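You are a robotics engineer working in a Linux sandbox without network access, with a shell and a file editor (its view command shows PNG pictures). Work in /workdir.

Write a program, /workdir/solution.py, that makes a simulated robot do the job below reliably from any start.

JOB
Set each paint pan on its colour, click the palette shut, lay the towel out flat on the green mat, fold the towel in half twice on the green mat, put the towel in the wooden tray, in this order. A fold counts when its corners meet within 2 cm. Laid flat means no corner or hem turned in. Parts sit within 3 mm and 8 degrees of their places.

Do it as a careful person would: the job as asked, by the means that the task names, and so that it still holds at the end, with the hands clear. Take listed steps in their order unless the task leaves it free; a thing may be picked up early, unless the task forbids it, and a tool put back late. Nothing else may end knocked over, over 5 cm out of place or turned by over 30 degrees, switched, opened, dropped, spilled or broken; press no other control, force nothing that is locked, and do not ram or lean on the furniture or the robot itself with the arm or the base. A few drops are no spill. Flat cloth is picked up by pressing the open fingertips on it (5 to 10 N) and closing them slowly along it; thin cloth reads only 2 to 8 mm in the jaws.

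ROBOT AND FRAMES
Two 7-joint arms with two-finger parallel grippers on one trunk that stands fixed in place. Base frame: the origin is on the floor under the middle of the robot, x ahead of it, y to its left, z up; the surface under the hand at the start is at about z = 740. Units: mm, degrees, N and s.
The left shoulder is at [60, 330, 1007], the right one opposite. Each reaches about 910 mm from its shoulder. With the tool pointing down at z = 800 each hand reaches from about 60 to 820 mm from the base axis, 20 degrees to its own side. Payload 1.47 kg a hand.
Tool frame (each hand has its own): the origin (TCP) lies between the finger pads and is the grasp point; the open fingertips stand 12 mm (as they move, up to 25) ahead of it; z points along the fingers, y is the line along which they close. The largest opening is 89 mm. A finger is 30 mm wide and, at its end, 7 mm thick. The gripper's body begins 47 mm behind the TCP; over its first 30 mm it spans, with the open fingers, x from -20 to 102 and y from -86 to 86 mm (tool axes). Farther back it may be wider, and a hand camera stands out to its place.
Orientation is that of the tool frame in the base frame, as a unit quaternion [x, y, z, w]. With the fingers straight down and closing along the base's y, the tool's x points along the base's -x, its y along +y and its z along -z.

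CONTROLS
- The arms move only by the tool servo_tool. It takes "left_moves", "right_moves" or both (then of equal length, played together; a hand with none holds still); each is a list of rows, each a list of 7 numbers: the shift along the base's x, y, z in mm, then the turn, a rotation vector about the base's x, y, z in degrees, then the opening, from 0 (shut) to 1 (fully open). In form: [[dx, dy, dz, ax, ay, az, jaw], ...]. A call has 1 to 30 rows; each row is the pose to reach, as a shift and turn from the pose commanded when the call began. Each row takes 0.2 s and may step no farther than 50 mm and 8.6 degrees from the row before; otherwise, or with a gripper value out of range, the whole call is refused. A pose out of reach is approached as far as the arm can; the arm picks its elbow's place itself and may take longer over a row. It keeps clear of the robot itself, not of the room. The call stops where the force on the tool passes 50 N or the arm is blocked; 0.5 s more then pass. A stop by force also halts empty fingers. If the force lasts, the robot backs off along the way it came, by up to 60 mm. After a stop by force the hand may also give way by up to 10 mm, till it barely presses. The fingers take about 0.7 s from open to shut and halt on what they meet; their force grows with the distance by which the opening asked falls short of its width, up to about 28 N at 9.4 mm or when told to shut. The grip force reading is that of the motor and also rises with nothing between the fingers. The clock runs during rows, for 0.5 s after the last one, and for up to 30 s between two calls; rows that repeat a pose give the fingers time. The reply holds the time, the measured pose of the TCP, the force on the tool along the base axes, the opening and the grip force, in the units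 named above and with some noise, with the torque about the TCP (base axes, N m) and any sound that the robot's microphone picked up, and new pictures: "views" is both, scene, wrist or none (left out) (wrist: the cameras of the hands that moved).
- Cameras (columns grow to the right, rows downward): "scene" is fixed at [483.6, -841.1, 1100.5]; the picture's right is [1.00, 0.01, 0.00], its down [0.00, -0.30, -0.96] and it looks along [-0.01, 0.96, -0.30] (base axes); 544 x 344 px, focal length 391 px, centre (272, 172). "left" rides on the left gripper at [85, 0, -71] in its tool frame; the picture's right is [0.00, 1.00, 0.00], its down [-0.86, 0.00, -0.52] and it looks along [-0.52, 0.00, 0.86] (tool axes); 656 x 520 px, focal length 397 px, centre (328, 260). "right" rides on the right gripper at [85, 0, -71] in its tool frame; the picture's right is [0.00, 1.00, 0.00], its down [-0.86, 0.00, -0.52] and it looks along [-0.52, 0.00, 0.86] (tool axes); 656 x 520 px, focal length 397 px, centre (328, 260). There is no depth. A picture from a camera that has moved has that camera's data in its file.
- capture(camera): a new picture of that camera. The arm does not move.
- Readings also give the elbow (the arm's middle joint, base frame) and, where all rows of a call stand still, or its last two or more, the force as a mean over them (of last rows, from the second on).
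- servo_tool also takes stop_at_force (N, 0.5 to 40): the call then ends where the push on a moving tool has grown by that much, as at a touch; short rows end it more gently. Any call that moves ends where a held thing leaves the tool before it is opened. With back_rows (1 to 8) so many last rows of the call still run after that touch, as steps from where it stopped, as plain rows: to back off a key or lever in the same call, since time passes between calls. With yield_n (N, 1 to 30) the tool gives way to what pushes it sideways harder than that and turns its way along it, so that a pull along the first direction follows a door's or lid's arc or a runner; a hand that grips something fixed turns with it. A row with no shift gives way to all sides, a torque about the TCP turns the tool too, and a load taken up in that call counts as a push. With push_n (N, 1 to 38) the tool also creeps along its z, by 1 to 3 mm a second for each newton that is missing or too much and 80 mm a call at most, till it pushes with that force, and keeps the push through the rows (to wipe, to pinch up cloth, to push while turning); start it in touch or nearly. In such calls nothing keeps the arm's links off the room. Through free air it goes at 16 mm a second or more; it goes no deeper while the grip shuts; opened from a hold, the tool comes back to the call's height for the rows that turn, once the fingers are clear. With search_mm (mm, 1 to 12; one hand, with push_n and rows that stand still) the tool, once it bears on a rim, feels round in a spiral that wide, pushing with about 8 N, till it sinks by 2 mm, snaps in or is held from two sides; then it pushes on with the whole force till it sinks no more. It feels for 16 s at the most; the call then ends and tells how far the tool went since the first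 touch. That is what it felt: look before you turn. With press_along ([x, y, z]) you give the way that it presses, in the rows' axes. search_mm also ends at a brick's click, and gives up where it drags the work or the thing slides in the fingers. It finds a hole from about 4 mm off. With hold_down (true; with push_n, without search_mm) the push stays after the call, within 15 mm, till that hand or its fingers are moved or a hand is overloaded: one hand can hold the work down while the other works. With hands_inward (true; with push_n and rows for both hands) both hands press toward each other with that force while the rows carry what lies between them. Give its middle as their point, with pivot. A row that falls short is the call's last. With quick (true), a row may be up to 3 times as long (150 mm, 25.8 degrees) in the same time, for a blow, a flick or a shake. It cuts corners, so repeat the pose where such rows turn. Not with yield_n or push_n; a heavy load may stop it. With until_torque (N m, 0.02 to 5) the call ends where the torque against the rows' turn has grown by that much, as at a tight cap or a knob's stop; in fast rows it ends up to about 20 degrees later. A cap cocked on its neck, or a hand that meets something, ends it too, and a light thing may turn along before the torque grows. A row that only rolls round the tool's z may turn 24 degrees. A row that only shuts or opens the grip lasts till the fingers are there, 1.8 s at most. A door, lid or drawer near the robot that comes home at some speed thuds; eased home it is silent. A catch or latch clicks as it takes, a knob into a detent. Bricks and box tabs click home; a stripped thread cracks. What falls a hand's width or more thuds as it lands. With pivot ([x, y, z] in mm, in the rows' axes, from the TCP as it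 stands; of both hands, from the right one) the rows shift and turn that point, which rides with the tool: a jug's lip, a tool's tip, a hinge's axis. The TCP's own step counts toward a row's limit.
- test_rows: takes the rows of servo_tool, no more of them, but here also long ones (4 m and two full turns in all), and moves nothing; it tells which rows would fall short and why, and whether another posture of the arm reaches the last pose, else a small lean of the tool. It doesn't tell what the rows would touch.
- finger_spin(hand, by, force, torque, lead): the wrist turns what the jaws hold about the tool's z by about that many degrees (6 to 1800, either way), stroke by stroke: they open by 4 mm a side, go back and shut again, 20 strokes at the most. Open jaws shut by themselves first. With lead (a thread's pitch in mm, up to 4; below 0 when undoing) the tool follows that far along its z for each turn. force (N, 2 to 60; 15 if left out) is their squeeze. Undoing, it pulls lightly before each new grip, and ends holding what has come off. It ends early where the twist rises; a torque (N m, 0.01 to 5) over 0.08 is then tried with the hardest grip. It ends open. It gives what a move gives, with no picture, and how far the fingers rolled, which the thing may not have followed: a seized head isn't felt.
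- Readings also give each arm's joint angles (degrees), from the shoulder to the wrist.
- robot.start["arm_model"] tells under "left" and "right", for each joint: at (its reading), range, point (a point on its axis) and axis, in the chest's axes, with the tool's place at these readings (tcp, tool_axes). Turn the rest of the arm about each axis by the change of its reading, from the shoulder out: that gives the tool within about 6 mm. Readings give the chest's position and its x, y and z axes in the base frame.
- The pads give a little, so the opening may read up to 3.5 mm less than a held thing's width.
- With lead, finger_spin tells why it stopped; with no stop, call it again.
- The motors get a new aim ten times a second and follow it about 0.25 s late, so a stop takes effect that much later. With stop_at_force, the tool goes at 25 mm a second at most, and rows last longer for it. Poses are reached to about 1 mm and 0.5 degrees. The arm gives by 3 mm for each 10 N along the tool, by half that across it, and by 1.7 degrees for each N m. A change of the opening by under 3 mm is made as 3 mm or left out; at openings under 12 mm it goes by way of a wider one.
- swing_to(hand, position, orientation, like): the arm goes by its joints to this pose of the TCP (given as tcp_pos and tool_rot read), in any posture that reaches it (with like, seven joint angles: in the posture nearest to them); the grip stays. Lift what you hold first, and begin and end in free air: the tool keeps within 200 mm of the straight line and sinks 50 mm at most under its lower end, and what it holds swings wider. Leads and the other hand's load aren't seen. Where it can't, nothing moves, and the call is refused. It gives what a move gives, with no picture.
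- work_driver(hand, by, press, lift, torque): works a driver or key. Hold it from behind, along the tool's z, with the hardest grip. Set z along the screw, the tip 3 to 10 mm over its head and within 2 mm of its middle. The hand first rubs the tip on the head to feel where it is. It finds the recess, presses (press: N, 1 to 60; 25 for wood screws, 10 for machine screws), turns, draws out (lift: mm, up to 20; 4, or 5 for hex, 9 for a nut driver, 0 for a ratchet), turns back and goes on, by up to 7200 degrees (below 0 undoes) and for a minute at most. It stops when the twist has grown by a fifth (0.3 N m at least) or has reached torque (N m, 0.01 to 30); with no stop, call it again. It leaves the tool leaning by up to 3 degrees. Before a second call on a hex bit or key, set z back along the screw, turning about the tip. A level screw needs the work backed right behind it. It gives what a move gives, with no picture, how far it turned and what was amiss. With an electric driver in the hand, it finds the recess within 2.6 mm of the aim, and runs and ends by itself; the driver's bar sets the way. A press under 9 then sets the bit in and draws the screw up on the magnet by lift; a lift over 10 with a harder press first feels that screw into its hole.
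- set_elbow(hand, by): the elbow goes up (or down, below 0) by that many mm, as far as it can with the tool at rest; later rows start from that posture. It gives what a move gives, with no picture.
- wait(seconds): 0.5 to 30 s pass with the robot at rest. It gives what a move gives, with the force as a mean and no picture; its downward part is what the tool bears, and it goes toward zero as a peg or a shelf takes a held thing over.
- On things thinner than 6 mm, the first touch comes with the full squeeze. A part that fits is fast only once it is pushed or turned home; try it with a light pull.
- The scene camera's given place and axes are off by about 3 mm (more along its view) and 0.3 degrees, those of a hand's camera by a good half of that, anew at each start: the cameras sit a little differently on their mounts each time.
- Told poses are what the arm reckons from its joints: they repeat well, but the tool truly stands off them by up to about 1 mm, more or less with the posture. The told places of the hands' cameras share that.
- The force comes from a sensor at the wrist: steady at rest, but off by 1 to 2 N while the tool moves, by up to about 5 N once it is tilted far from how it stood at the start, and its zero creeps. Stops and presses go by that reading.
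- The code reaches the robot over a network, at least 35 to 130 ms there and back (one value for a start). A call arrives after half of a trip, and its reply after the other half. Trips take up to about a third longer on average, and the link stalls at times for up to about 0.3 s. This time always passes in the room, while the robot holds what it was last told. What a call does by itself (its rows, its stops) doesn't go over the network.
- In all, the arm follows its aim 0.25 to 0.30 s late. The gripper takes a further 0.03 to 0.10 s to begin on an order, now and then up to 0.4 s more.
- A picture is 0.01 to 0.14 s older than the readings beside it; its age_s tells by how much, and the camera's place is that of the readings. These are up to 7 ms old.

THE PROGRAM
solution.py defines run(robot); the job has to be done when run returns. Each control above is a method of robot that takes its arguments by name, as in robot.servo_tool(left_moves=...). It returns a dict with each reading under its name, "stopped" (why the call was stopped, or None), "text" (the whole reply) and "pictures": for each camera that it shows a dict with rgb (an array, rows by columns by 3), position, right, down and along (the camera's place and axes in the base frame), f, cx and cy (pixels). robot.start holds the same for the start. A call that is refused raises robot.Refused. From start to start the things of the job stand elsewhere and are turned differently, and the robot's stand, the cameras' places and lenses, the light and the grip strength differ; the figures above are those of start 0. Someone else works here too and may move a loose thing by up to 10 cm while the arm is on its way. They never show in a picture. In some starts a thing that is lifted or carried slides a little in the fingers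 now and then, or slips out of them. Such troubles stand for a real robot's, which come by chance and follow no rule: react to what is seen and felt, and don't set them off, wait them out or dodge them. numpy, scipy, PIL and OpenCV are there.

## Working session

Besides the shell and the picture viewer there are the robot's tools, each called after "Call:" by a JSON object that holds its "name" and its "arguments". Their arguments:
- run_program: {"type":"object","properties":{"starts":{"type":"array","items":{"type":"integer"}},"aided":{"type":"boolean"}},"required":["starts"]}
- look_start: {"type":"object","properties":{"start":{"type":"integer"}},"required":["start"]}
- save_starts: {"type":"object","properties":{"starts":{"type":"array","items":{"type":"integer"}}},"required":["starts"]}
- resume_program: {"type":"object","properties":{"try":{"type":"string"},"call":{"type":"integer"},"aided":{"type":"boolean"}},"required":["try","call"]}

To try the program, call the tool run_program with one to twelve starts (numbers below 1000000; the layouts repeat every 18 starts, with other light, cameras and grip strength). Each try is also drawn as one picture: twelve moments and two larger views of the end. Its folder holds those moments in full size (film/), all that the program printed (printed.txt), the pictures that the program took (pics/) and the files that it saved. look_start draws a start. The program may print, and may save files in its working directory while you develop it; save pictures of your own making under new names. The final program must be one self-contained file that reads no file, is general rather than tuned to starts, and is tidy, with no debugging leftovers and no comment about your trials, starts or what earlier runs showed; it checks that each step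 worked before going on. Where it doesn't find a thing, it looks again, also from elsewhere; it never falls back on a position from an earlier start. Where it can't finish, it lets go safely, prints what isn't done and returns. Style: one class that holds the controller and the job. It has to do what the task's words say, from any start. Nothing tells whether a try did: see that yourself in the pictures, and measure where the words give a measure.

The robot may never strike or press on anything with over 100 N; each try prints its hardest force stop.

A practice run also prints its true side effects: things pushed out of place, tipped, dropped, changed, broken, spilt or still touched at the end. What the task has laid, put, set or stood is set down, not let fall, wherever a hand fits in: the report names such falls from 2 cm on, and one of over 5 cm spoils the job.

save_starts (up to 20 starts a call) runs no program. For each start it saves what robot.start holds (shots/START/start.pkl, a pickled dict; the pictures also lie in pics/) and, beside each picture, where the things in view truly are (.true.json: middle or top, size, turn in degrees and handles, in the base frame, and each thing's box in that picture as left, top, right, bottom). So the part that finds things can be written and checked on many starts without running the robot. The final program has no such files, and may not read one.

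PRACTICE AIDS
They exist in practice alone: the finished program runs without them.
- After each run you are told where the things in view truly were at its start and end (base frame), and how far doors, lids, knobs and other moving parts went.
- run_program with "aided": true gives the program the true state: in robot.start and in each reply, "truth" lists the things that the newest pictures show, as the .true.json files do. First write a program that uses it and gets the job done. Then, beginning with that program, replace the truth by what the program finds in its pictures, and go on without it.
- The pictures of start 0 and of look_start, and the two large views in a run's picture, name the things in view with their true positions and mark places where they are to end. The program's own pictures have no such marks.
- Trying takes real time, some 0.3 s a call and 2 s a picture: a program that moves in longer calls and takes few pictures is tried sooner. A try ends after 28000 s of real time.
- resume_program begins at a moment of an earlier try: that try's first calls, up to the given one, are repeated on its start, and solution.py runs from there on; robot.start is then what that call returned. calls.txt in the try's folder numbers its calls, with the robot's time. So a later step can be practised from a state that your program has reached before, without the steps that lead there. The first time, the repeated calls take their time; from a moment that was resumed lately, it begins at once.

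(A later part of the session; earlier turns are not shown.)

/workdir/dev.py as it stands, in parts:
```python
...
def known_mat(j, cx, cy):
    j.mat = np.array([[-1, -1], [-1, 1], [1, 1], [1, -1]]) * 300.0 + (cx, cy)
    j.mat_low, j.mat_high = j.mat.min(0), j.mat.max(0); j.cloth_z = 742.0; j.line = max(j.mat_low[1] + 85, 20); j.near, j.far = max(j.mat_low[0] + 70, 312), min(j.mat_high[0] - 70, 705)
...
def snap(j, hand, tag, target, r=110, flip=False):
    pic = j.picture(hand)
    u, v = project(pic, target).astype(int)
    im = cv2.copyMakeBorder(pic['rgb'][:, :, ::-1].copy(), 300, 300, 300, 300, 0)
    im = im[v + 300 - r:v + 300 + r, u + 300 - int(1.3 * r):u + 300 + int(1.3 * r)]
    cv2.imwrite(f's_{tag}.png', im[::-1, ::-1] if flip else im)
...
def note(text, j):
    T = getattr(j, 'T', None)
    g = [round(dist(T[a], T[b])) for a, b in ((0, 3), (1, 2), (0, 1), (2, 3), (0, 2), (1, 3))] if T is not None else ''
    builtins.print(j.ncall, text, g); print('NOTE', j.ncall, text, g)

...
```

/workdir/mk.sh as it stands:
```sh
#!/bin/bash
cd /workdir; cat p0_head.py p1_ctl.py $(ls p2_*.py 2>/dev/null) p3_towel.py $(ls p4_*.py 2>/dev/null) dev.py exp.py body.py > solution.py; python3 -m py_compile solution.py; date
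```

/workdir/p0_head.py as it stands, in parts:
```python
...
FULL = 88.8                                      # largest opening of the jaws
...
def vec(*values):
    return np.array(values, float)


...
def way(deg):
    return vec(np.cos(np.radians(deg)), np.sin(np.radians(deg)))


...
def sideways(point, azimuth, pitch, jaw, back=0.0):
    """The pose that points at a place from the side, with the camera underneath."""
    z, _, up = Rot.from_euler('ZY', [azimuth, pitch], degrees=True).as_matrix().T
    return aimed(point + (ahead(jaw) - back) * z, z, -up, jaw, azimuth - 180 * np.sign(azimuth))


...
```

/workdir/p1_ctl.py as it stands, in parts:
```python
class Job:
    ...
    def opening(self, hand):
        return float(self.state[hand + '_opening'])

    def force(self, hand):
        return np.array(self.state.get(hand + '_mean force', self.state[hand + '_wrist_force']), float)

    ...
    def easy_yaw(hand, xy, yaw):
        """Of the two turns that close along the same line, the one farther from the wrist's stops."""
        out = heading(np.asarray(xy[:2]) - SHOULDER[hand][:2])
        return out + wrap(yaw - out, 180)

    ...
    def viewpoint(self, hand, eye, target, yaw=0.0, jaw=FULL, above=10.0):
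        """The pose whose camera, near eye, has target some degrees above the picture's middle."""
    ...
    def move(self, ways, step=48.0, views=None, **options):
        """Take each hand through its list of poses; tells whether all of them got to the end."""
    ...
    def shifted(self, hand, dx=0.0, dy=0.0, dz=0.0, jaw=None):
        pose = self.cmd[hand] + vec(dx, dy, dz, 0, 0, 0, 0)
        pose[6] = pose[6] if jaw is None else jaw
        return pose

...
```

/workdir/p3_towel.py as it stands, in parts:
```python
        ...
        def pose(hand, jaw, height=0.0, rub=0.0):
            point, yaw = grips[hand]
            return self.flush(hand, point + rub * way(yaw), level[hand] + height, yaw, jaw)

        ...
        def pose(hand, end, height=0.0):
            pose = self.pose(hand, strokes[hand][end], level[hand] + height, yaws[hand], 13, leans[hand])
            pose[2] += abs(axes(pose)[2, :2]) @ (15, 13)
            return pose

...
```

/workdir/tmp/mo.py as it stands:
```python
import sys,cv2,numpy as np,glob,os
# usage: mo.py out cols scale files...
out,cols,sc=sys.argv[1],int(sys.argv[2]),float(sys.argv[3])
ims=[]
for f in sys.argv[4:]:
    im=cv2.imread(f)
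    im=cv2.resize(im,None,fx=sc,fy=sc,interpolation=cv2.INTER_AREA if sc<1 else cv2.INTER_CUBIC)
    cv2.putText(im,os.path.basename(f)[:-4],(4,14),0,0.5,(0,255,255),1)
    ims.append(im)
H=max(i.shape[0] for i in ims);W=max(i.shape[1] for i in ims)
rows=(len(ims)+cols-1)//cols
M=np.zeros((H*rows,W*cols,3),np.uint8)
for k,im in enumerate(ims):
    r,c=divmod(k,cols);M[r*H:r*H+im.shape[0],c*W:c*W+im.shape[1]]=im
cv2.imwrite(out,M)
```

Call:
{"name": "run_program", "arguments": {"starts": [11,13,10,8], "aided": true}}

```text
start 11: the program ran to its end; ended at 329 s after 130 calls; force stops 0; side effects: none; picture: runs/069_start11/film.png
truly, at the start (base frame, mm): pocket palette middle [465.0, -210.0, 745.0], turned -90.0 degrees; paint pan middle [527.0, -108.0, 747.0], turned -81.0 degrees; paint pan middle [525.0, -167.0, 747.0], turned -105.0 degrees; paint pan middle [534.0, -267.0, 747.0], turned -88.0 degrees; paint pan middle [456.0, -343.0, 747.0], turned -176.0 degrees; paint pan middle [591.0, -148.0, 747.0], turned -103.0 degrees; paint pan middle [613.0, -202.0, 747.0], turned -90.0 degrees; paint pan middle [532.0, -215.0, 747.0], turned -140.0 degrees; palette lid middle [604.0, -334.0, 750.0], turned 9.0 degrees; towel middle [776.0, -204.0, 758.0], its own corners [[776.0, -160.0, 747.0], [831.0, -310.0, 741.0], [779.0, -236.0, 769.0], [701.0, -89.0, 743.0]], 25% lying open; green mat top [490.0, 205.0, 742.0], turned 90.0 degrees; cloth tray top [318.0, -250.0, 745.0], turned -90.0 degrees; wooden tray middle [318.0, -250.0, 752.0], turned -90.0 degrees
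truly, at the end (base frame, mm): pocket palette middle [465.0, -210.0, 745.0], turned -90.0 degrees; paint pan middle [527.0, -108.0, 747.0], turned -81.0 degrees; paint pan middle [525.0, -167.0, 747.0], turned -105.0 degrees; paint pan middle [534.0, -267.0, 747.0], turned -88.0 degrees; paint pan middle [456.0, -343.0, 747.0], turned -176.0 degrees; paint pan middle [591.0, -148.0, 747.0], turned -103.0 degrees; paint pan middle [613.0, -202.0, 747.0], turned -90.0 degrees; paint pan middle [532.0, -215.0, 747.0], turned -140.0 degrees; palette lid middle [604.0, -334.0, 750.0], turned 9.0 degrees; towel middle [318.0, -244.0, 749.0], its own corners [[235.0, -170.0, 746.0], [260.0, -141.0, 746.0], [261.0, -143.0, 748.0], [256.0, -142.0, 749.0]], 27% lying open; green mat top [490.0, 205.0, 742.0], turned 90.0 degrees; cloth tray top [318.0, -250.0, 745.0], turned -90.0 degrees; wooden tray middle [318.0, -250.0, 752.0], turned -90.0 degrees; folded t-shirt middle [510.0, 662.0, 771.0], turned -89.0 degrees; fabric stamp middle [242.0, 565.0, 766.0], turned -76.0 degrees; stamp holder middle [325.0, 665.0, 750.0], turned -90.0 degrees
17 TIP [522. 187. 772.] err [ 0. -2.  0.] L 419 tw 0 [217, 139, 206, 311, 102, 397]
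19 BITE left 1.4 [217, 139, 206, 311, 102, 397]
21 MISHAP the towel slipped out [217, 139, 206, 311, 102, 397]
39 TIP [532. 233. 777.] err [-1.  1.  0.] L 382 tw 0 [164, 112, 191, 269, 114, 351]
41 BITE left 1.7 [164, 112, 191, 269, 114, 351]
48 TRI right top right [] [196, 107, 201, 291, 108, 390]
55 TIP [418. 154. 771.] err [-1. -7.  6.] L 459 tw 0 [119, 287, 372, 204, 113, 475]
57 BITE right 2.0 [119, 287, 372, 204, 113, 475]
65 TRI right top left [(210, -9, 97, 269), (124, 24, 109, 353)] [214, 269, 349, 391, 181, 477]
73 TIP [410. 159. 758.] err [-2.  7.  2.] L 481 tw 0 [140, 285, 378, 220, 124, 490]
75 BITE right 1.7 [140, 285, 378, 220, 124, 490]
85 TRI left top left [(197, -10, 96, 366), (120, 23, 119, 197)] [209, 296, 354, 379, 171, 483]
98 HEM 344.87 [210, 294, 325, 377, 169, 480]
102 sides [391. 212. 393. 253.] 25 [179, 242, 392, 377, 449, 425]
105 sides [392. 291. 395. 292.] 4 [293, 292, 391, 389, 484, 491]
105 FLAT [293, 292, 391, 389, 484, 491]
121 FOLDED [4, 2, 12, 7, 11, 8]
130 DONE [35, 3, 38, 5, 38, 5]

start 13: the program ran to its end; ended at 266 s after 98 calls; force stops 0; side effects: none; picture: runs/069_start13/film.png
truly, at the start (base frame, mm): pocket palette middle [465.0, -110.0, 745.0], turned -90.0 degrees; paint pan middle [530.0, -30.0, 747.0], turned -96.0 degrees; paint pan middle [603.0, -103.0, 747.0], turned 164.0 degrees; paint pan middle [526.0, -153.0, 747.0], turned 85.0 degrees; paint pan middle [582.0, -9.0, 747.0], turned 73.0 degrees; paint pan middle [521.0, -69.0, 747.0], turned -98.0 degrees; paint pan middle [608.0, -316.0, 747.0], turned 97.0 degrees; paint pan middle [604.0, -188.0, 747.0], turned 117.0 degrees; palette lid middle [535.0, -260.0, 750.0], turned 0.0 degrees; towel middle [775.0, -71.0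, 762.0], its own corners [[762.0, -50.0, 741.0], [829.0, -160.0, 741.0], [794.0, -102.0, 799.0], [695.0, 64.0, 743.0]], 25% lying open; green mat top [490.0, 305.0, 742.0], turned 90.0 degrees; cloth tray top [318.0, -150.0, 745.0], turned -90.0 degrees; wooden tray middle [318.0, -150.0, 752.0], turned -90.0 degrees
truly, at the end (base frame, mm): pocket palette middle [465.0, -110.0, 745.0], turned -90.0 degrees; paint pan middle [530.0, -30.0, 747.0], turned -96.0 degrees; paint pan middle [603.0, -103.0, 747.0], turned 164.0 degrees; paint pan middle [526.0, -153.0, 747.0], turned 85.0 degrees; paint pan middle [582.0, -9.0, 747.0], turned 73.0 degrees; paint pan middle [521.0, -69.0, 747.0], turned -98.0 degrees; paint pan middle [608.0, -316.0, 747.0], turned 97.0 degrees; paint pan middle [604.0, -188.0, 747.0], turned 117.0 degrees; palette lid middle [535.0, -260.0, 750.0], turned 0.0 degrees; towel middle [309.0, -143.0, 749.0], its own corners [[238.0, -47.0, 749.0], [240.0, -47.0, 748.0], [241.0, -47.0, 746.0], [235.0, -52.0, 750.0]], 26% lying open; green mat top [490.0, 305.0, 742.0], turned 90.0 degrees; cloth tray top [318.0, -150.0, 745.0], turned -90.0 degrees; wooden tray middle [318.0, -150.0, 752.0], turned -90.0 degrees; folded t-shirt middle [510.0, 762.0, 771.0], turned -89.0 degrees; fabric stamp middle [242.0, 665.0, 766.0], turned -76.0 degrees; stamp holder middle [325.0, 765.0, 750.0], turned -90.0 degrees
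17 TIP [455. 296. 768.] err [ 3.  3. -5.] L 431 tw 0 [210, 130, 229, 318, 123, 405]
19 BITE left 1.7 [210, 130, 229, 318, 123, 405]
26 TRI right top right [(199, 10, 98, 344)] [259, 215, 319, 298, 105, 440]
37 TIP [427. 235. 770.] err [ 2. -5.  6.] L 470 tw 0 [107, 237, 385, 257, 170, 478]
39 BITE right 2.0 [107, 237, 385, 257, 170, 478]
48 TRI right top right [(230, 7, 93, 379)] [291, 211, 384, 341, 174, 491]
60 HEM 354.26 [291, 211, 384, 341, 174, 491]
63 sides [377. 231. 395. 218.] 11 [226, 215, 380, 396, 439, 453]
66 sides [391. 257. 396. 226.] 15 [272, 234, 374, 398, 459, 462]
69 sides [407. 297. 398. 164.] 68 [293, 234, 376, 400, 471, 465]
72 sides [389. 292. 398. 293.] 6 [295, 294, 388, 396, 488, 492]
72 FLAT [295, 294, 388, 396, 488, 492]
89 FOLDED [7, 3, 1, 8, 4, 7]
98 DONE [6, 2, 2, 9, 4, 7]

start 10: the program ran to its end; ended at 701 s after 278 calls; force stops 0; side effects: none; picture: runs/069_start10/film.png
truly, at the start (base frame, mm): pocket palette middle [465.0, -210.0, 745.0], turned -90.0 degrees; paint pan middle [563.0, -108.0, 749.0], turned 154.0 degrees; paint pan middle [625.0, -112.0, 747.0], turned 13.0 degrees; paint pan middle [493.0, -413.0, 747.0], turned -92.0 degrees; paint pan middle [555.0, -191.0, 747.0], turned 72.0 degrees; paint pan middle [614.0, -197.0, 747.0], turned 82.0 degrees; paint pan middle [585.0, -272.0, 747.0], turned -108.0 degrees; paint pan middle [529.0, -259.0, 747.0], turned 124.0 degrees; palette lid middle [537.0, -348.0, 750.0], turned -1.0 degrees; towel middle [777.0, -199.0, 759.0], its own corners [[773.0, -164.0, 749.0], [836.0, -301.0, 741.0], [783.0, -225.0, 776.0], [680.0, -96.0, 741.0]], 25% lying open; green mat top [490.0, 205.0, 742.0], turned 90.0 degrees; cloth tray top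 [318.0, -250.0, 745.0], turned -90.0 degrees; wooden tray middle [318.0, -250.0, 752.0], turned -90.0 degrees
truly, at the end (base frame, mm): pocket palette middle [465.0, -210.0, 745.0], turned -90.0 degrees; paint pan middle [563.0, -108.0, 749.0], turned 154.0 degrees; paint pan middle [625.0, -112.0, 747.0], turned 13.0 degrees; paint pan middle [493.0, -413.0, 747.0], turned -92.0 degrees; paint pan middle [555.0, -191.0, 747.0], turned 72.0 degrees; paint pan middle [614.0, -197.0, 747.0], turned 82.0 degrees; paint pan middle [585.0, -272.0, 747.0], turned -108.0 degrees; paint pan middle [529.0, -259.0, 747.0], turned 124.0 degrees; palette lid middle [537.0, -348.0, 750.0], turned -1.0 degrees; towel middle [311.0, -247.0, 749.0], its own corners [[238.0, -156.0, 758.0], [242.0, -155.0, 746.0], [243.0, -152.0, 752.0], [250.0, -151.0, 750.0]], 25% lying open; green mat top [490.0, 205.0, 742.0], turned 90.0 degrees; cloth tray top [318.0, -250.0, 745.0], turned -90.0 degrees; wooden tray middle [318.0, -250.0, 752.0], turned -90.0 degrees; folded t-shirt middle [510.0, 662.0, 771.0], turned -89.0 degrees; fabric stamp middle [242.0, 565.0, 766.0], turned -76.0 degrees; stamp holder middle [325.0, 665.0, 750.0], turned -90.0 degrees
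8, 441]
55 TRI right top left [(191, -12, 93, 242), (227, 9, 95, 375)] [277, 247, 378, 362, 153, 459]
61 TIP [519.  51. 767.] err [-9. -6.  1.] L 473 tw 0 [114, 269, 392, 254, 150, 474]
63 BITE right 2.1 [114, 269, 392, 254, 150, 474]
71 TRI left top left [(171, -5, 97, 338), (204, 10, 98, 260)] [274, 264, 381, 356, 134, 485]
83 HEM 331.58 [272, 293, 354, 375, 116, 478]
87 sides [384. 250. 398. 241.] 16 [214, 245, 396, 369, 447, 444]
90 sides [394. 241. 400. 283.] 22 [227, 285, 396, 364, 457, 457]
93 sides [425. 137. 396. 306.] 107 [231, 291, 394, 372, 467, 457]
96 sides [427. 136. 400. 307.] 106 [232, 294, 396, 375, 472, 459]
96 MISHAP the towel does not come to lie flat [232, 294, 396, 375, 472, 459]
113 TIP [537. 236. 755.] err [ 0.  2. -2.] L 522 tw 0 [106, 296, 217, 395, 499, 113]
115 BITE left 2.1 [106, 296, 217, 395, 499, 113]
123 MISHAP the towel slipped out [106, 296, 217, 395, 499, 113]
146 TIP [488. 224. 766.] err [-0. -2.  1.] L 256 tw 0 [152, 186, 260, 91, 113, 198]
148 BITE left 2.1 [152, 186, 260, 91, 113, 198]
153 TRI right top left [(117, -57, 100, 130), (129, 30, 112, 178)] [135, 140, 252, 90, 178, 223]
159 TIP [522. 104. 767.] err [-6. -5.  7.] L 473 tw 0 [290, 161, 379, 204, 488, 112]
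161 BITE right 2.5 [290, 161, 379, 204, 488, 112]
170 TRI left top right [(168, 6, 102, 232), (183, -9, 112, 348)] [285, 249, 375, 366, 494, 136]
176 TIP [450. 261. 765.] err [-2. -2. -2.] L 465 tw 0 [119, 252, 226, 364, 475, 127]
178 BITE left 2.1 [119, 252, 226, 364, 475, 127]
186 TRI right top right [(174, 6, 101, 356), (190, -8, 113, 261)] [270, 243, 363, 354, 491, 129]
199 HEM 342.92 [262, 294, 372, 352, 496, 116]
202 sides [384. 258. 395. 230.] 32 [257, 253, 338, 388, 461, 424]
205 sides [393. 276. 398. 276.] 27 [285, 285, 334, 393, 468, 454]
208 sides [386. 285. 399. 279.] 34 [284, 294, 332, 392, 467, 457]
211 sides [390. 288. 402. 283.] 33 [283, 295, 337, 393, 469, 461]
211 MISHAP the towel does not come to lie flat [283, 295, 337, 393, 469, 461]
225 TIP [570. 246. 764.] err [-3.  3.  1.] L 459 tw 0 [221, 99, 341, 240, 439, 142]
227 BITE left 2.5 [221, 99, 341, 240, 439, 142]
235 TRI right top right [(171, -7, 102, 232), (202, 8, 110, 360)] [285, 237, 371, 360, 485, 139]
247 HEM 330.62 [292, 236, 363, 363, 481, 137]
250 sides [352. 269. 402. 226.] 21 [245, 206, 390, 374, 466, 419]
253 sides [389. 291. 399. 296.] 8 [282, 286, 392, 383, 493, 468]
253 FLAT [282, 286, 392, 383, 493, 468]
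269 FOLDED [13, 7, 12, 10, 6, 14]
278 DONE [15, 7, 13, 7, 9, 10]

start 8: the program ran to its end; ended at 1872 s after 749 calls; force stops 0; side effects: none; picture: runs/069_start8/film.png
truly, at the start (base frame, mm): pocket palette middle [465.0, -260.0, 745.0], turned -90.0 degrees; paint pan middle [522.0, -208.0, 747.0], turned -89.0 degrees; paint pan middle [529.0, -255.0, 747.0], turned 24.0 degrees; paint pan middle [636.0, -307.0, 747.0], turned -73.0 degrees; paint pan middle [706.0, -352.0, 747.0], turned 116.0 degrees; paint pan middle [577.0, -216.0, 747.0], turned 101.0 degrees; paint pan middle [600.0, -167.0, 747.0], turned -162.0 degrees; paint pan middle [585.0, -324.0, 747.0], turned -102.0 degrees; palette lid middle [568.0, -400.0, 750.0], turned 0.0 degrees; towel middle [759.0, -222.0, 757.0], its own corners [[765.0, -195.0, 741.0], [840.0, -308.0, 742.0], [755.0, -219.0, 781.0], [662.0, -131.0, 743.0]], 26% lying open; green mat top [490.0, 155.0, 742.0], turned 90.0 degrees; cloth tray top [318.0, -300.0, 745.0], turned -90.0 degrees; wooden tray middle [318.0, -300.0, 752.0], turned -90.0 degrees
truly, at the end (base frame, mm): pocket palette middle [465.0, -260.0, 745.0], turned -90.0 degrees; paint pan middle [522.0, -208.0, 747.0], turned -89.0 degrees; paint pan middle [529.0, -255.0, 747.0], turned 24.0 degrees; paint pan middle [636.0, -307.0, 747.0], turned -73.0 degrees; paint pan middle [706.0, -352.0, 747.0], turned 116.0 degrees; paint pan middle [577.0, -216.0, 747.0], turned 101.0 degrees; paint pan middle [600.0, -167.0, 747.0], turned -162.0 degrees; paint pan middle [585.0, -324.0, 747.0], turned -102.0 degrees; palette lid middle [568.0, -400.0, 750.0], turned 0.0 degrees; towel middle [426.0, 35.0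, 756.0], its own corners [[415.0, 80.0, 753.0], [532.0, 38.0, 743.0], [447.0, 149.0, 748.0], [433.0, 106.0, 749.0]], 23% lying open; green mat top [490.0, 155.0, 742.0], turned 90.0 degrees; cloth tray top [318.0, -300.0, 745.0], turned -90.0 degrees; folded t-shirt middle [509.0, 612.0, 771.0], turned -89.0 degrees; folded t-shirt middle [518.0, 617.0, 750.0], turned -91.0 degrees; wooden tray middle [318.0, -300.0, 752.0], turned -90.0 degrees; stamp holder middle [325.0, 615.0, 750.0], turned -90.0 degrees
 229)] [242, 266, 354, 388, 495, 149]
567 TIP [409. 185. 763.] err [ 4. -1. -1.] L 467 tw 0 [268, 134, 367, 226, 484, 105]
569 BITE left 1.9 [268, 134, 367, 226, 484, 105]
576 TRI right top right [(170, -7, 108, 238), (181, 12, 119, 363)] [268, 253, 370, 376, 493, 147]
583 TIP [444.  56. 768.] err [-2. -0.  1.] L 465 tw 0 [152, 269, 218, 387, 482, 139]
585 BITE right 1.9 [152, 269, 218, 387, 482, 139]
593 TRI right top right [(166, -6, 108, 239), (177, 11, 121, 363)] [264, 253, 365, 375, 494, 144]
600 TIP [432.  66. 771.] err [-0. -3.  2.] L 466 tw 0 [145, 273, 214, 386, 484, 140]
602 BITE right 1.9 [145, 273, 214, 386, 484, 140]
610 TRI left top right [(164, -8, 110, 339), (179, 9, 120, 235)] [247, 266, 355, 383, 492, 143]
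612 MISHAP no long hem was found [247, 266, 355, 383, 492, 143]
629 TIP [487. 157. 766.] err [ 3. -3. -1.] L 468 tw 0 [199, 131, 333, 249, 443, 134]
631 BITE left 1.9 [199, 131, 333, 249, 443, 134]
636 TRI right top right [(166, -9, 109, 236), (186, 18, 121, 358)] [227, 249, 319, 368, 459, 136]
646 TIP [384. 143. 771.] err [4. 2. 0.] L 465 tw 0 [141, 265, 228, 367, 479, 127]
648 BITE right 1.9 [141, 265, 228, 367, 479, 127]
656 TRI right top right [(169, -7, 108, 239), (194, 10, 121, 360)] [282, 250, 367, 369, 494, 135]
664 TIP [374. 127. 772.] err [ 2. -1.  2.] L 472 tw 0 [154, 266, 238, 372, 489, 127]
666 BITE right 1.9 [154, 266, 238, 372, 489, 127]
674 TRI right top right [(176, -11, 109, 239), (203, 10, 121, 362)] [283, 250, 371, 368, 493, 137]
681 TIP [377. 147. 766.] err [ 2.  1. -0.] L 474 tw 0 [157, 267, 242, 373, 490, 127]
683 BITE right 3.2 [157, 267, 242, 373, 490, 127]
690 TRI left top right [(183, -10, 110, 354), (197, 13, 119, 251)] [251, 259, 357, 379, 480, 147]
699 TIP [488. 123. 764.] err [ 4. -4. -3.] L 493 tw 0 [261, 169, 367, 238, 481, 128]
701 BITE left 1.9 [261, 169, 367, 238, 481, 128]
709 TRI right top right [(141, -14, 109, 200), (180, 8, 121, 346)] [247, 214, 355, 358, 481, 158]
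717 TIP [456. 168. 765.] err [-2.  2.  2.] L 462 tw 0 [146, 248, 250, 358, 478, 116]
719 BITE right 1.9 [146, 248, 250, 358, 478, 116]
727 TRI right top left [] [213, 250, 243, 343, 491, 147]
734 TIP [490. 161. 766.] err [ 1. -6.  3.] L 459 tw 0 [164, 268, 220, 355, 477, 150]
736 BITE right 1.6 [164, 268, 220, 355, 477, 150]
742 TRI left top left [(163, 14, 121, 213), (169, -15, 125, 340)] [230, 235, 367, 363, 477, 166]
745 MISHAP no long hem was found [230, 235, 367, 363, 477, 166]
UNFINISHED the towel does not lie folded in the tray
```

```bash
cd /workdir; grep 'NOTE\|PINCH' runs/069_start8/log.txt | sed 's/, /,/g; s/NOTE //' | head -75 | cut -c1-130
```

```text
PINCH 46 [('right',2.6)]
16 TIP [454. 172. 767.] err [ 3.  7. -0.] L 436 tw 0 [218,140,230,322,113,406]
18 BITE left 1.9 [218,140,230,322,113,406]
23 TRI right top right [(204,3,95,324)] [291,110,295,317,213,424]
30 TIP [385. 121. 766.] err [ 1. -1.  0.] L 471 tw 0 [152,233,380,264,189,470]
32 BITE right 1.9 [152,233,380,264,189,470]
41 TRI right top right [(136,-13,106,213),(194,11,103,367)] [296,221,377,361,160,480]
PINCH 46 [('right',1.9)]
54 HEM 347.315 [296,220,382,329,162,480]
57 sides [394. 248. 393. 227.] 6 [244,226,384,395,454,456]
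60 sides [392. 298. 398. 297.] 6 [294,296,387,397,486,495]
60 FLAT [294,296,387,397,486,495]
PINCH 46 [('left',2.9),('right',2.9)]
76 FOLDED [6,2,11,14,12,13]
80 MISHAP the towel slipped out [9,2,11,17,11,16]
PINCH 46 [('right',3.5)]
100 TIP [511. 232. 766.] err [ 48. 120. -30.] L 258 tw 0 [22,39,92,144,130,106]
102 BITE left 2.6 [22,39,92,144,130,106]
107 TRI right top left [] [6,17,57,77,73,61]
115 TIP [438. 141. 767.] err [ 3. -5.  2.] L 402 tw 0 [13,59,287,328,326,288]
117 BITE right 3.2 [13,59,287,328,326,288]
123 TRI left top left [] [21,10,388,390,395,382]
132 TIP [431. 164. 778.] err [-53.  27. -13.] L 390 tw 0 [21,16,379,367,385,361]
134 BITE left 2.9 [21,16,379,367,385,361]
141 TRI right top left [] [11,18,389,390,396,383]
149 TIP [428. 151. 765.] err [-4.  3. -2.] L 404 tw 0 [14,9,321,317,320,319]
151 BITE right 2.6 [14,9,321,317,320,319]
158 TRI left top left [] [6,14,388,388,390,386]
167 TIP [449.  89. 762.] err [-32. -97. -21.] L 414 tw 0 [8,12,376,378,386,368]
169 BITE left 1.9 [8,12,376,378,386,368]
176 TRI right top left [] [10,30,384,373,381,377]
184 TIP [423. 123. 767.] err [ 2. -7.  1.] L 404 tw 0 [10,28,283,292,302,273]
186 BITE right 1.9 [10,28,283,292,302,273]
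193 TRI left top left [] [10,32,390,388,396,381]
203 TIP [424. 159. 765.] err [-106.  -36.  -25.] L 404 tw 0 [15,34,377,375,381,370]
205 BITE left 2.6 [15,34,377,375,381,370]
212 TRI right top left [(116,-21,105,126)] [16,35,385,383,392,378]
214 MISHAP no long hem was found [16,35,385,383,392,378]
PINCH 46 [('right',3.8)]
238 TIP [572. 231. 776.] err [-12. -53. -25.] L 224 tw 0 [89,54,148,83,105,94]
240 BITE left 2.6 [89,54,148,83,105,94]
247 TRI right top left [(139,8,115,269)] [75,53,168,140,165,139]
255 TIP [419. 144. 772.] err [-4.  6. -2.] L 399 tw 0 [90,24,388,354,408,336]
257 BITE right 2.6 [90,24,388,354,408,336]
264 TRI left top right [] [61,21,391,371,410,352]
272 TIP [466. 118. 776.] err [   9. -114.  -36.] L 423 tw 0 [76,16,384,369,393,360]
274 BITE left 2.9 [76,16,384,369,393,360]
280 TRI right top right [] [91,21,364,370,383,350]
294 TIP [409. 160. 767.] err [ 2.  8. -2.] L 421 tw 0 [107,60,380,354,386,344]
296 BITE right 1.6 [107,60,380,354,386,344]
303 TRI left top right [(252,18,100,279)] [98,283,389,372,469,310]
309 TIP [469. 151. 763.] err [2. 4. 2.] L 492 tw 0 [118,289,218,377,491,128]
311 BITE left 1.9 [118,289,218,377,491,128]
320 TRI right top right [(213,6,99,369),(152,-9,112,211)] [223,291,380,375,498,164]
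PINCH 46 [('right',2.6)]
332 HEM 334.805 [223,296,380,362,493,160]
336 sides [390. 267. 393. 267.] 42 [165,241,365,388,451,400]
339 sides [393. 283. 398. 265.] 14 [230,293,380,390,490,437]
342 sides [396. 295. 396. 296.] 26 [255,296,384,369,497,432]
345 sides [396. 294. 399. 298.] 26 [258,296,385,369,498,435]
345 MISHAP the towel does not come to lie flat [258,296,385,369,498,435]
PINCH 46 [('right',0.0)]
PINCH 40 [('right',2.6)]
368 TIP [559. 144. 757.] err [ 3. -4. -0.] L 468 tw 0 [253,159,360,227,470,168]
370 BITE left 1.6 [253,159,360,227,470,168]
375 TRI right top right [(199,-7,111,268),(175,21,129,368)] [165,278,293,352,434,135]
385 TIP [457.  84. 761.] err [-5. -7.  2.] L 473 tw 0 [139,289,191,365,477,118]
387 BITE right 2.6 [139,289,191,365,477,118]
394 TRI right top right [(196,-4,108,266),(156,29,131,371)] [242,272,381,349,488,145]
402 TIP [443.  71. 776.] err [ 1. -5.  3.] L 484 tw 0 [163,285,204,364,488,110]
404 BITE right 2.6 [163,285,204,364,488,110]
412 TRI right top right [(197,-3,108,266),(160,28,133,373)] [240,269,381,349,490,148]
419 TIP [463.  71. 771.] err [ 1. -2.  1.] L 487 tw 0 [158,281,208,364,488,104]
421 BITE right 1.9 [158,281,208,364,488,104]
429 TRI left top right [(197,-6,110,353)] [231,277,371,353,495,145]
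```

```bash
cd /workdir && show(){ sed -n "/^\[$2 /,/^\[$3 /p" runs/069_start$1/log.txt | grep -v '^stereo' | sed 's/ q\[[^]]*\]//g; s/real [0-9]*//' | cut -c1-260; echo; }; show 11 18 22; show 10 115 124; show 8 77 82; show 11 122 130
```

```text
[18 servo t=41.2 +3.1 ] l 524.1 182 880.2 113.2 33.7 -78 79.6 F[-0.1,-0.1,0.3] g0 r 486.1 240.9 1280.8 53 32.9 44 11.6 F[1.3,-2.2,-3.0] g28
[19 servo t=43.8 +2.6 ] l 523.9 182.5 880.4 113.1 33.5 -77.9 1.4 F[0.2,-0.2,0.3] g28
NOTE 19 BITE left 1.4 [217, 139, 206, 311, 102, 397]
[20 servo t=46.6 +2.8 ] l 417.3 319.6 1095.4 90.1 0.1 0.1 1.4 F[0.1,-0.3,-0.6] g28 r 416.7 9.2 1096.2 89.8 0 0 10.9 F[0.1,0.2,0.1] g27
[21 servo t=48.4 +1.8 ] l 286.9 378.5 1046.4 90.1 -0.1 0.1 0.7 F[-0.4,-0.2,-0.4] g28 r 287 -30.6 1046.6 89.8 -0.1 0.1 10.9 F[-0.7,0.1,-0.1] g26
NOTE 21 MISHAP the towel slipped out [217, 139, 206, 311, 102, 397]
[22 servo t=51.6 +3.2 ] l 420.5 499.9 1064.9 -0.2 0 0.2 29.6 F[0.1,-0.1,0.0] g0

[115 servo t=277.0 +1.4 ] l 538.7 231.3 880.6 113.1 33.3 -78.1 2.1 F[0.0,0.3,0.0] g28
NOTE 115 BITE left 2.1 [106, 296, 217, 395, 499, 113]
[116 servo t=279.8 +2.8 ] l 420.6 422.8 1096.4 90.2 0.2 0 2.1 F[0.1,0.1,-0.2] g28 r 421.4 8.8 1096.6 90.1 -0.2 0.1 1.1 F[0.5,0.7,-0.2] g28
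[117 servo t=281.6 +1.8 ] l 290.5 410 1045.8 90.2 0.2 -0.1 2.1 F[-0.6,-0.2,-0.3] g28 r 290.9 -30.3 1046.7 90 -0.2 0.1 1.1 F[-0.0,0.5,-0.4] g28
stretch 440.0 0.365
[118 servo t=283.0 +1.4 ] l 290.7 422.5 1045.9 90.1 0.2 -0.1 2.1 F[-0.2,0.4,-0.0] g28 r 291.3 -30.2 1046.8 90 -0.2 0.1 1.1 F[0.5,0.7,-0.2] g28
stretch 452.0 0.16000000000000003
[119 servo t=284.2 +1.2 ] l 290.3 434.4 1045.6 90.2 0.2 -0.1 2.1 F[-0.2,0.1,0.2] g28 r 291.2 -30.2 1046.8 90 -0.2 0.1 0.8 F[0.6,0.7,-0.2] g28
stretch 464.0 0.29000000000000004
[120 servo t=285.5 +1.3 ] l 290.8 446 1046.3 90.1 0.2 -0.1 2.1 F[-0.2,-0.1,0.2] g28 r 291.3 -30.1 1046.8 90 -0.2 0.1 0.8 F[0.5,0.7,-0.2] g28
stretch 476.0 0.405
[121 servo t=286.7 +1.2 ] l 290.4 458 1046.2 90.2 0.2 -0.1 2.1 F[-0.1,-0.0,-0.0] g28 r 291.2 -30.1 1046.8 90 -0.2 0.1 0.8 F[0.5,0.9,-0.1] g28
stretch 488.0 0.49000000000000005
[122 servo t=287.9 +1.2 ] l 290.3 470.5 1046.3 90.2 0.2 -0.1 2.1 F[-0.0,-0.6,-0.1] g28 r 291.3 -30 1046.8 90 -0.2 0.1 0.8 F[0.5,1.2,-0.1] g28
stretch 500.0 0.89
[123 servo t=289.6 +1.7 ] l 387.3 467.3 937.8 90.2 0.2 -0.1 2.1 F[-0.1,-0.1,-0.3] g28 r 387.2 -30.2 938.5 90.1 -0.3 0.2 0 F[0.6,0.2,-0.1] g23 stopped in row 5 (right hand): the held thing left the tool; the comma
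NOTE 123 MISHAP the towel slipped out [106, 296, 217, 395, 499, 113]
[124 servo t=292.8 +3.2 ] r 419.4 -290.3 1065.1 -0.1 -0 -0.1 31.2 F[0.3,0.9,0.1] g0

[77 servo t=200.7 +1.5 ] r 345.2 -297.8 1065.2 -0.1 31.1 -0.4 89 F[0.3,0.1,0.1] g0
    TOWEL [[532, 349, 746], [540, 357, 745], [541, 356, 743], [529, 353, 750]] 0.27 764.0 [6, 2, 11, 14, 12, 13]
tray [ 319.35998535 -300.04000854   90.        ]
[78 servo t=206.9 +6.2 ] l 420.4 499.3 1052.2 -0.1 -0.1 0.1 89 F[-0.1,-0.1,-0.1] g0 r 459.2 159.4 768.3 138.2 2.4 2.9 43.2 F[-0.2,-0.1,2.7] g0
[79 servo t=209.1 +2.2 ] r 474.2 175.5 771.2 138.3 2.7 2.6 6.1 F[-1.0,-0.9,4.3] g4
[80 servo t=210.7 +1.6 ] r 423.5 123.3 803 137.5 14.3 15.4 0 F[0.1,0.1,0.0] g18 stopped in row 4 (right hand): the held thing left the tool; the comma
    TOWEL [[534, 352, 746], [541, 360, 745], [542, 359, 743], [527, 355, 750]] 0.26 764.0 [9, 2, 11, 17, 11, 16]
NOTE 80 MISHAP the towel slipped out [9, 2, 11, 17, 11, 16]
[81 servo t=212.2 +1.5 ] l 420.1 499.6 1052.1 -0.1 0 0.1 89 F[-0.5,-0.1,-0.1] g0
[82 servo t=216.6 +4.4 ] r 420.2 -349.2 1064.8 -0.2 0.2 0.2 31.4 F[0.0,0.2,0.6] g0

[122 servo t=302.8 +1.5 ] r 345.8 -236.6 1064.9 -0.1 31.3 0.1 88.4 F[0.4,-2.5,-1.0] g0
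    TOWEL [[525, 351, 746], [536, 347, 743], [535, 346, 745], [529, 349, 746]] 0.27 761.0 [4, 2, 12, 7, 11, 8]
tray [ 316.55999756 -253.43998718   90.        ]
[123 servo t=308.1 +5.3 ] l 420.7 500.2 1052.2 0.1 0.2 0 88.7 F[0.3,0.1,0.1] g0 r 451.1 160.7 768.3 136.9 2.4 2.5 43.9 F[-0.1,-0.5,2.3] g0
[124 servo t=310.3 +2.2 ] r 467.7 177.4 774.2 136.7 2.5 3.1 4.1 F[0.5,-0.4,7.0] g27
[125 servo t=314.5 +4.2 ] r 316.3 -257.6 820.9 179.8 -0.3 39.8 3.1 F[0.9,0.0,-1.5] g29
    TOWEL [[234, -96, 749], [257, -67, 743], [257, -69, 745], [251, -70, 746]] 0.24 813.0 [31, 3, 37, 6, 36, 7]
[126 servo t=317.1 +2.6 ] r 316.4 -344.7 777.3 179.8 -0 34.8 3.1 F[1.0,-0.2,-0.9] g28
[127 servo t=319.2 +2.1 ] r 316.3 -390.5 867.9 179.6 0.1 34.7 16.3 F[1.0,0.0,-1.2] g0
[128 servo t=322.2 +3.0 ] r 447.2 -252.6 1045.2 89.6 -0.2 0.1 28.6 F[-0.3,-0.1,0.3] g0
[129 swing t=326.4 +4.2 ] r 447.6 -252.5 1045.1 89.5 -0.1 0.1 28.6 F[0.0,0.2,0.2] g0
[130 servo t=329.4 +3.0 ] r 339.7 -253.7 1065 0.1 31.1 0 88.7 F[0.6,-1.9,-1.3] g0
```

```bash
cd /workdir && f(){ for n in $2; do ls runs/069_start$1/v*_$n.png 2>/dev/null || ls runs/069_start$1/v*_$((n-1)).png; done; }; python3 tmp/mo.py tmp/m.png 4 0.62 $(f 10 "87 90 93 96 202 205 208 211") $(f 13 "63 66 69 72") $(f 8 "336 339 342 345"); grep 'NOTE\|PINCH' runs/069_start10/log.txt | sed 's/, /,/g; s/NOTE //' | head -14 | cut -c1-130
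```

```text
PINCH 46 [('right',3.6)]
21 TIP [494. 268. 766.] err [-1.  2. -1.] L 302 tw 0 [202,150,117,110,122,260]
23 BITE left 2.1 [202,150,117,110,122,260]
30 TRI right top right [(170,13,128,264)] [125,275,209,107,174,304]
38 TIP [441.  56. 773.] err [ 3.  7. -9.] L 431 tw 0 [128,267,391,187,195,426]
40 BITE right 0.0 [128,267,391,187,195,426]
47 TIP [510.  47. 758.] err [ -9.  13. -11.] L 446 tw 40 [125,273,391,228,208,441]
49 BITE right 1.5 [125,273,391,228,208,441]
55 TRI right top left [(191,-12,93,242),(227,9,95,375)] [277,247,378,362,153,459]
61 TIP [519.  51. 767.] err [-9. -6.  1.] L 473 tw 0 [114,269,392,254,150,474]
63 BITE right 2.1 [114,269,392,254,150,474]
71 TRI left top left [(171,-5,97,338),(204,10,98,260)] [274,264,381,356,134,485]
PINCH 46 [('left',2.1)]
83 HEM 331.58 [272,293,354,375,116,478]
```

View /workdir/tmp/m.png

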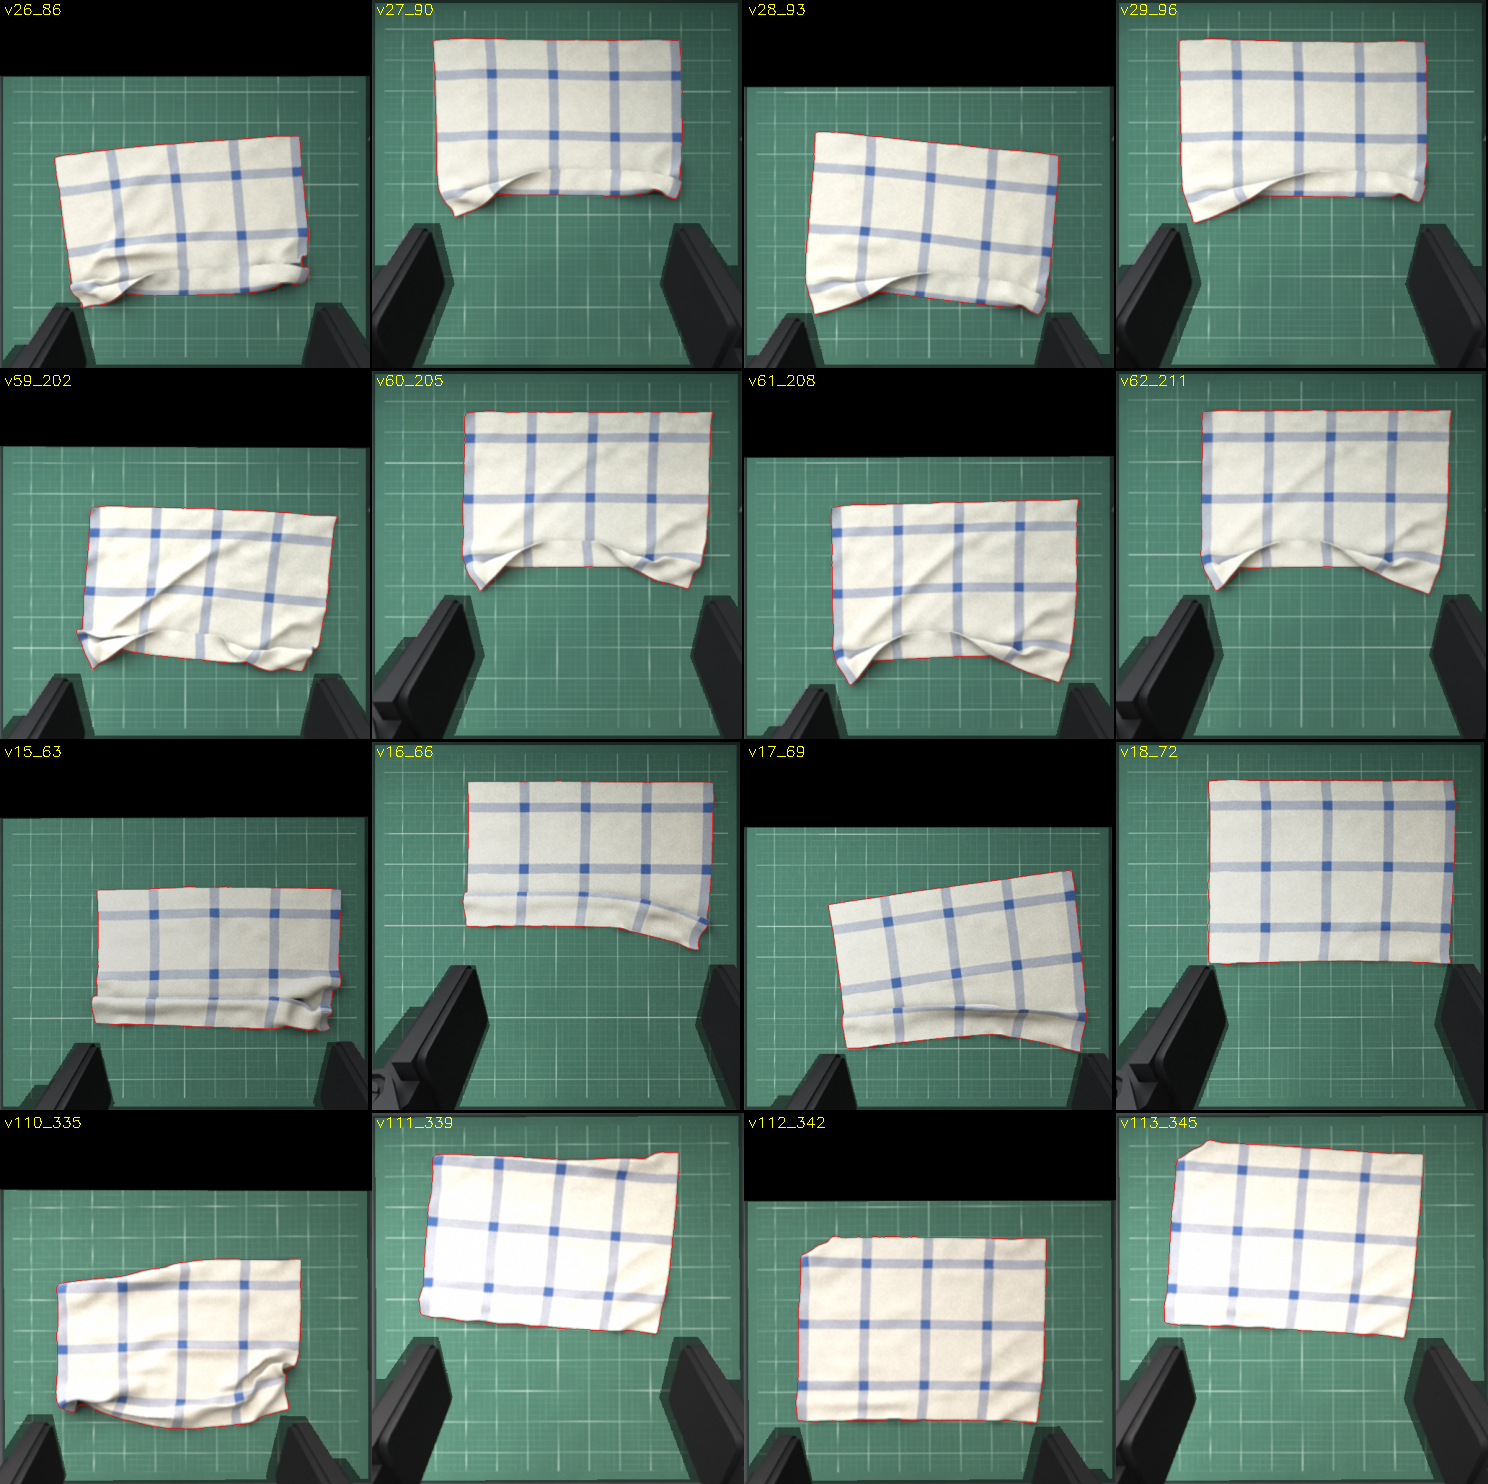

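```bash
cd /workdir && ls runs/069_start11/v* | tail -4; ls runs/069_start11/pics | tail -8 | tr '\n' ' '; grep -h '^packet\|^in tray\|^far corner' runs/069_start{11,13,10,8}/log.txt | cut -c1-120; python3 - <<'EOF'
import cv2,glob
def g(p): return sorted(glob.glob(p))
fs=g('runs/069_start11/v*_12[01].png')[:1]+g('runs/069_start8/v*_7[56].png')[:1]+g('runs/069_start13/v*_8[89].png')[:1]+g('runs/069_start10/v*_26[89].png')[:1]
for k,f in enumerate(fs):
    im=cv2.imread(f); cv2.imwrite(f'tmp/c{k}.png', im[150:500,150:550])
for k,s in enumerate((11,13,10)):
    f=g(f'runs/069_start{s}/pics/*right.png')[-1]; im=cv2.imread(f); cv2.imwrite(f'tmp/c{4+k}.png', im[120:470,130:530])
f=g(f'runs/069_start11/pics/*right.png')[-2]; im=cv2.imread(f); cv2.imwrite(f'tmp/c7.png', cv2.resize(im,(440,350))[:,:400])
EOF
python3 tmp/mo.py tmp/m.png 4 1.0 tmp/c[0-7].png; for s in 13 10; do grep -A4 '^tray' runs/069_start$s/log.txt | grep '^\[' | sed 's/ q\[[^]]*\]//g; s/real [0-9]*//' | cut -c1-200; done
```

```text
runs/069_start11/v26_117.png
runs/069_start11/v27_121.png
runs/069_start11/v28_122.png
runs/069_start11/v29_130.png
155_right.json 155_right.png 156_right.json 156_right.png 159_right.json 159_right.png 165_right.json 165_right.png far corner [529. 345.] 253.53808328348777 20.29646455628172
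packet 46.84760665893555 203.35850194619195 159.08470538653808 30850
in tray 25404 [-97.82001282 -71.08000244] [92.17998718 88.91999756]
far corner [541. 422.] 266.2660053448456 16.053823869162414
packet 46.864784240722656 204.893199874113 154.43579968751587 30521
in tray 25328 [-97.90000793 -61.30000732] [86.09999207 88.69999268]
far corner [545. 356.] 272.6299663755246 16.760930650348982
packet 46.684688568115234 206.44830199745843 156.86827552634819 31474
in tray 28896 [-101.70001221  -75.5000061 ] [86.29998779 88.4999939 ]
far corner [535.97909546 355.50717163] 265.90274132035546 22.791191141957214
packet 48.012786865234375 205.3721730523846 157.8756766687004 31303
[91 servo t=242.8 +5.3 ] l 419.1 570.9 1053 0.1 0.1 0.1 88.7 F[0.2,-0.4,0.3] g0 r 460.8 232.5 767.6 136.9 2.5 2.6 44.1 F[-0.1,-0.8,1.4] g0
[92 servo t=245.1 +2.3 ] r 475.4 248.7 769.7 136.8 2.7 2.5 6.1 F[-0.8,-1.4,3.5] g10
[93 servo t=250.0 +4.9 ] r 315.1 -155.8 820.3 179.9 0.2 39.9 4.3 F[-0.7,-1.1,-0.7] g28
[271 servo t=676.8 +5.3 ] l 420.2 499.5 1052.6 -0.2 0.2 0.2 88.3 F[0.4,-0.0,0.6] g0 r 466.4 168.4 767.1 136.9 2.5 2.7 43.5 F[0.4,-0.2,2.1] g0
[272 servo t=679.1 +2.3 ] r 481.8 184.4 769.3 137 2.6 2.9 6.5 F[-0.8,-0.2,3.1] g9
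[273 servo t=684.3 +5.2 ] r 313.3 -259 820.1 180.2 -0.1 40.3 4.8 F[0.3,0.0,0.6] g28
```

View /workdir/tmp/m.png

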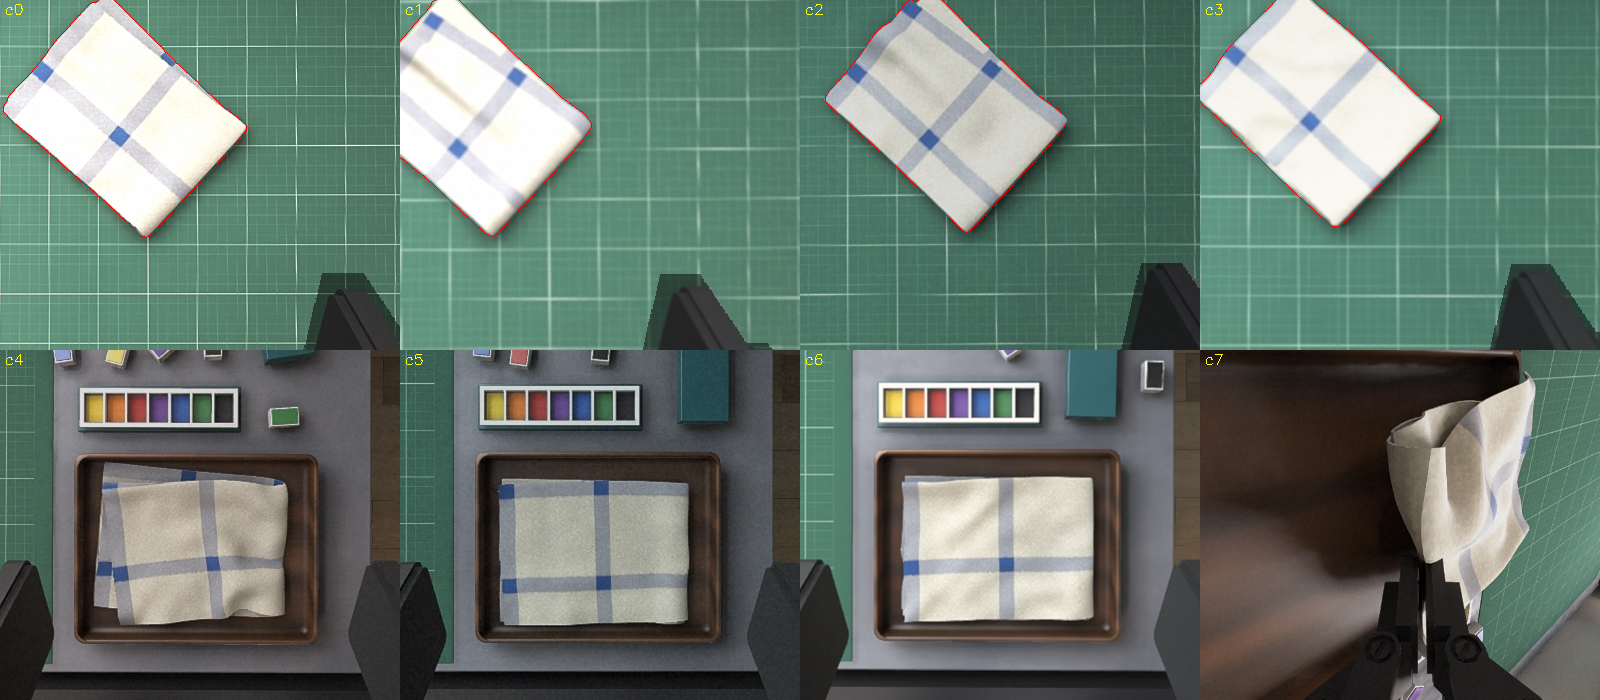

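```bash
cd /workdir && cp p3_towel.py tmp/p3_v4.py; cp p4_fold.py tmp/p4_v1.py; cat > body.py <<'EOF'

def run(robot):
    j = Job(robot); self = j
    known_mat(j, 490, 205)
    yaw = 46.85
    crease = vec(451.1, 160.7) - 5 * way(yaw) + 1.5 * way(yaw)
    depth, span = 27, 44
    turn, inner = self.easy_yaw('right', crease, yaw + 90) - yaw, crease + depth * way(yaw)
    def bite(jaw, height, rub=0.0):
        return self.pose('right', inner - jaw / 2 * way(yaw) + rub * way(yaw + 90),
                         self.cloth_z + height + 2.8 - jaw / 32, yaw + turn, jaw, lean=3.6 * way(yaw))
    eye = sideways(vec(*(crease + 10 * way(yaw) + 130 * way(yaw + 90)), 880), yaw - 90, 50, FULL)
    eye = j.viewpoint('left', vec(*(crease + 10 * way(yaw) + 200 * way(yaw + 90)), 850), vec(*crease, 750), yaw=yaw + 90, above=0)
    j.move({'left': j.pose('left', crease + 200 * way(yaw + 90), 950, yaw + 90, FULL)})
    j.move({'left': eye})
    self.move({'right': [bite(44, 80), bite(44, 25), bite(44, 8)] + [bite(44, 0)] * 3}, step=[48] + [30] * 5)
    snap(j, 'left', 'a', vec(*crease, 760), 70)
    height = -np.clip(0.3 * (3 - self.force('right')[2]), -4, 2)
    for jaws in ((44, 36, 28), (20, 13), (0, 0, 0), (0, 0, 0)):
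        self.move({'right': [bite(jaw, height, 0.6 * (-1) ** k) for k, jaw in enumerate(jaws)]})
        note(f'{j.opening("right")} {j.force("right")} {j.state["right_finger_force"]}', j)
        snap(j, 'left', f'b{j.ncall}', vec(*crease, 760), 70)
    self.move({'right': [j.shifted('right', dz=20)] * 3}, views='wrist')
    note(f'{j.opening("right")} {j.force("right")} {j.state["right_finger_force"]}', j)
    snap(j, 'left', f'b{j.ncall}', vec(*crease, 760), 70)
EOF
./mk.sh
```

```text
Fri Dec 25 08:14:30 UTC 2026
```

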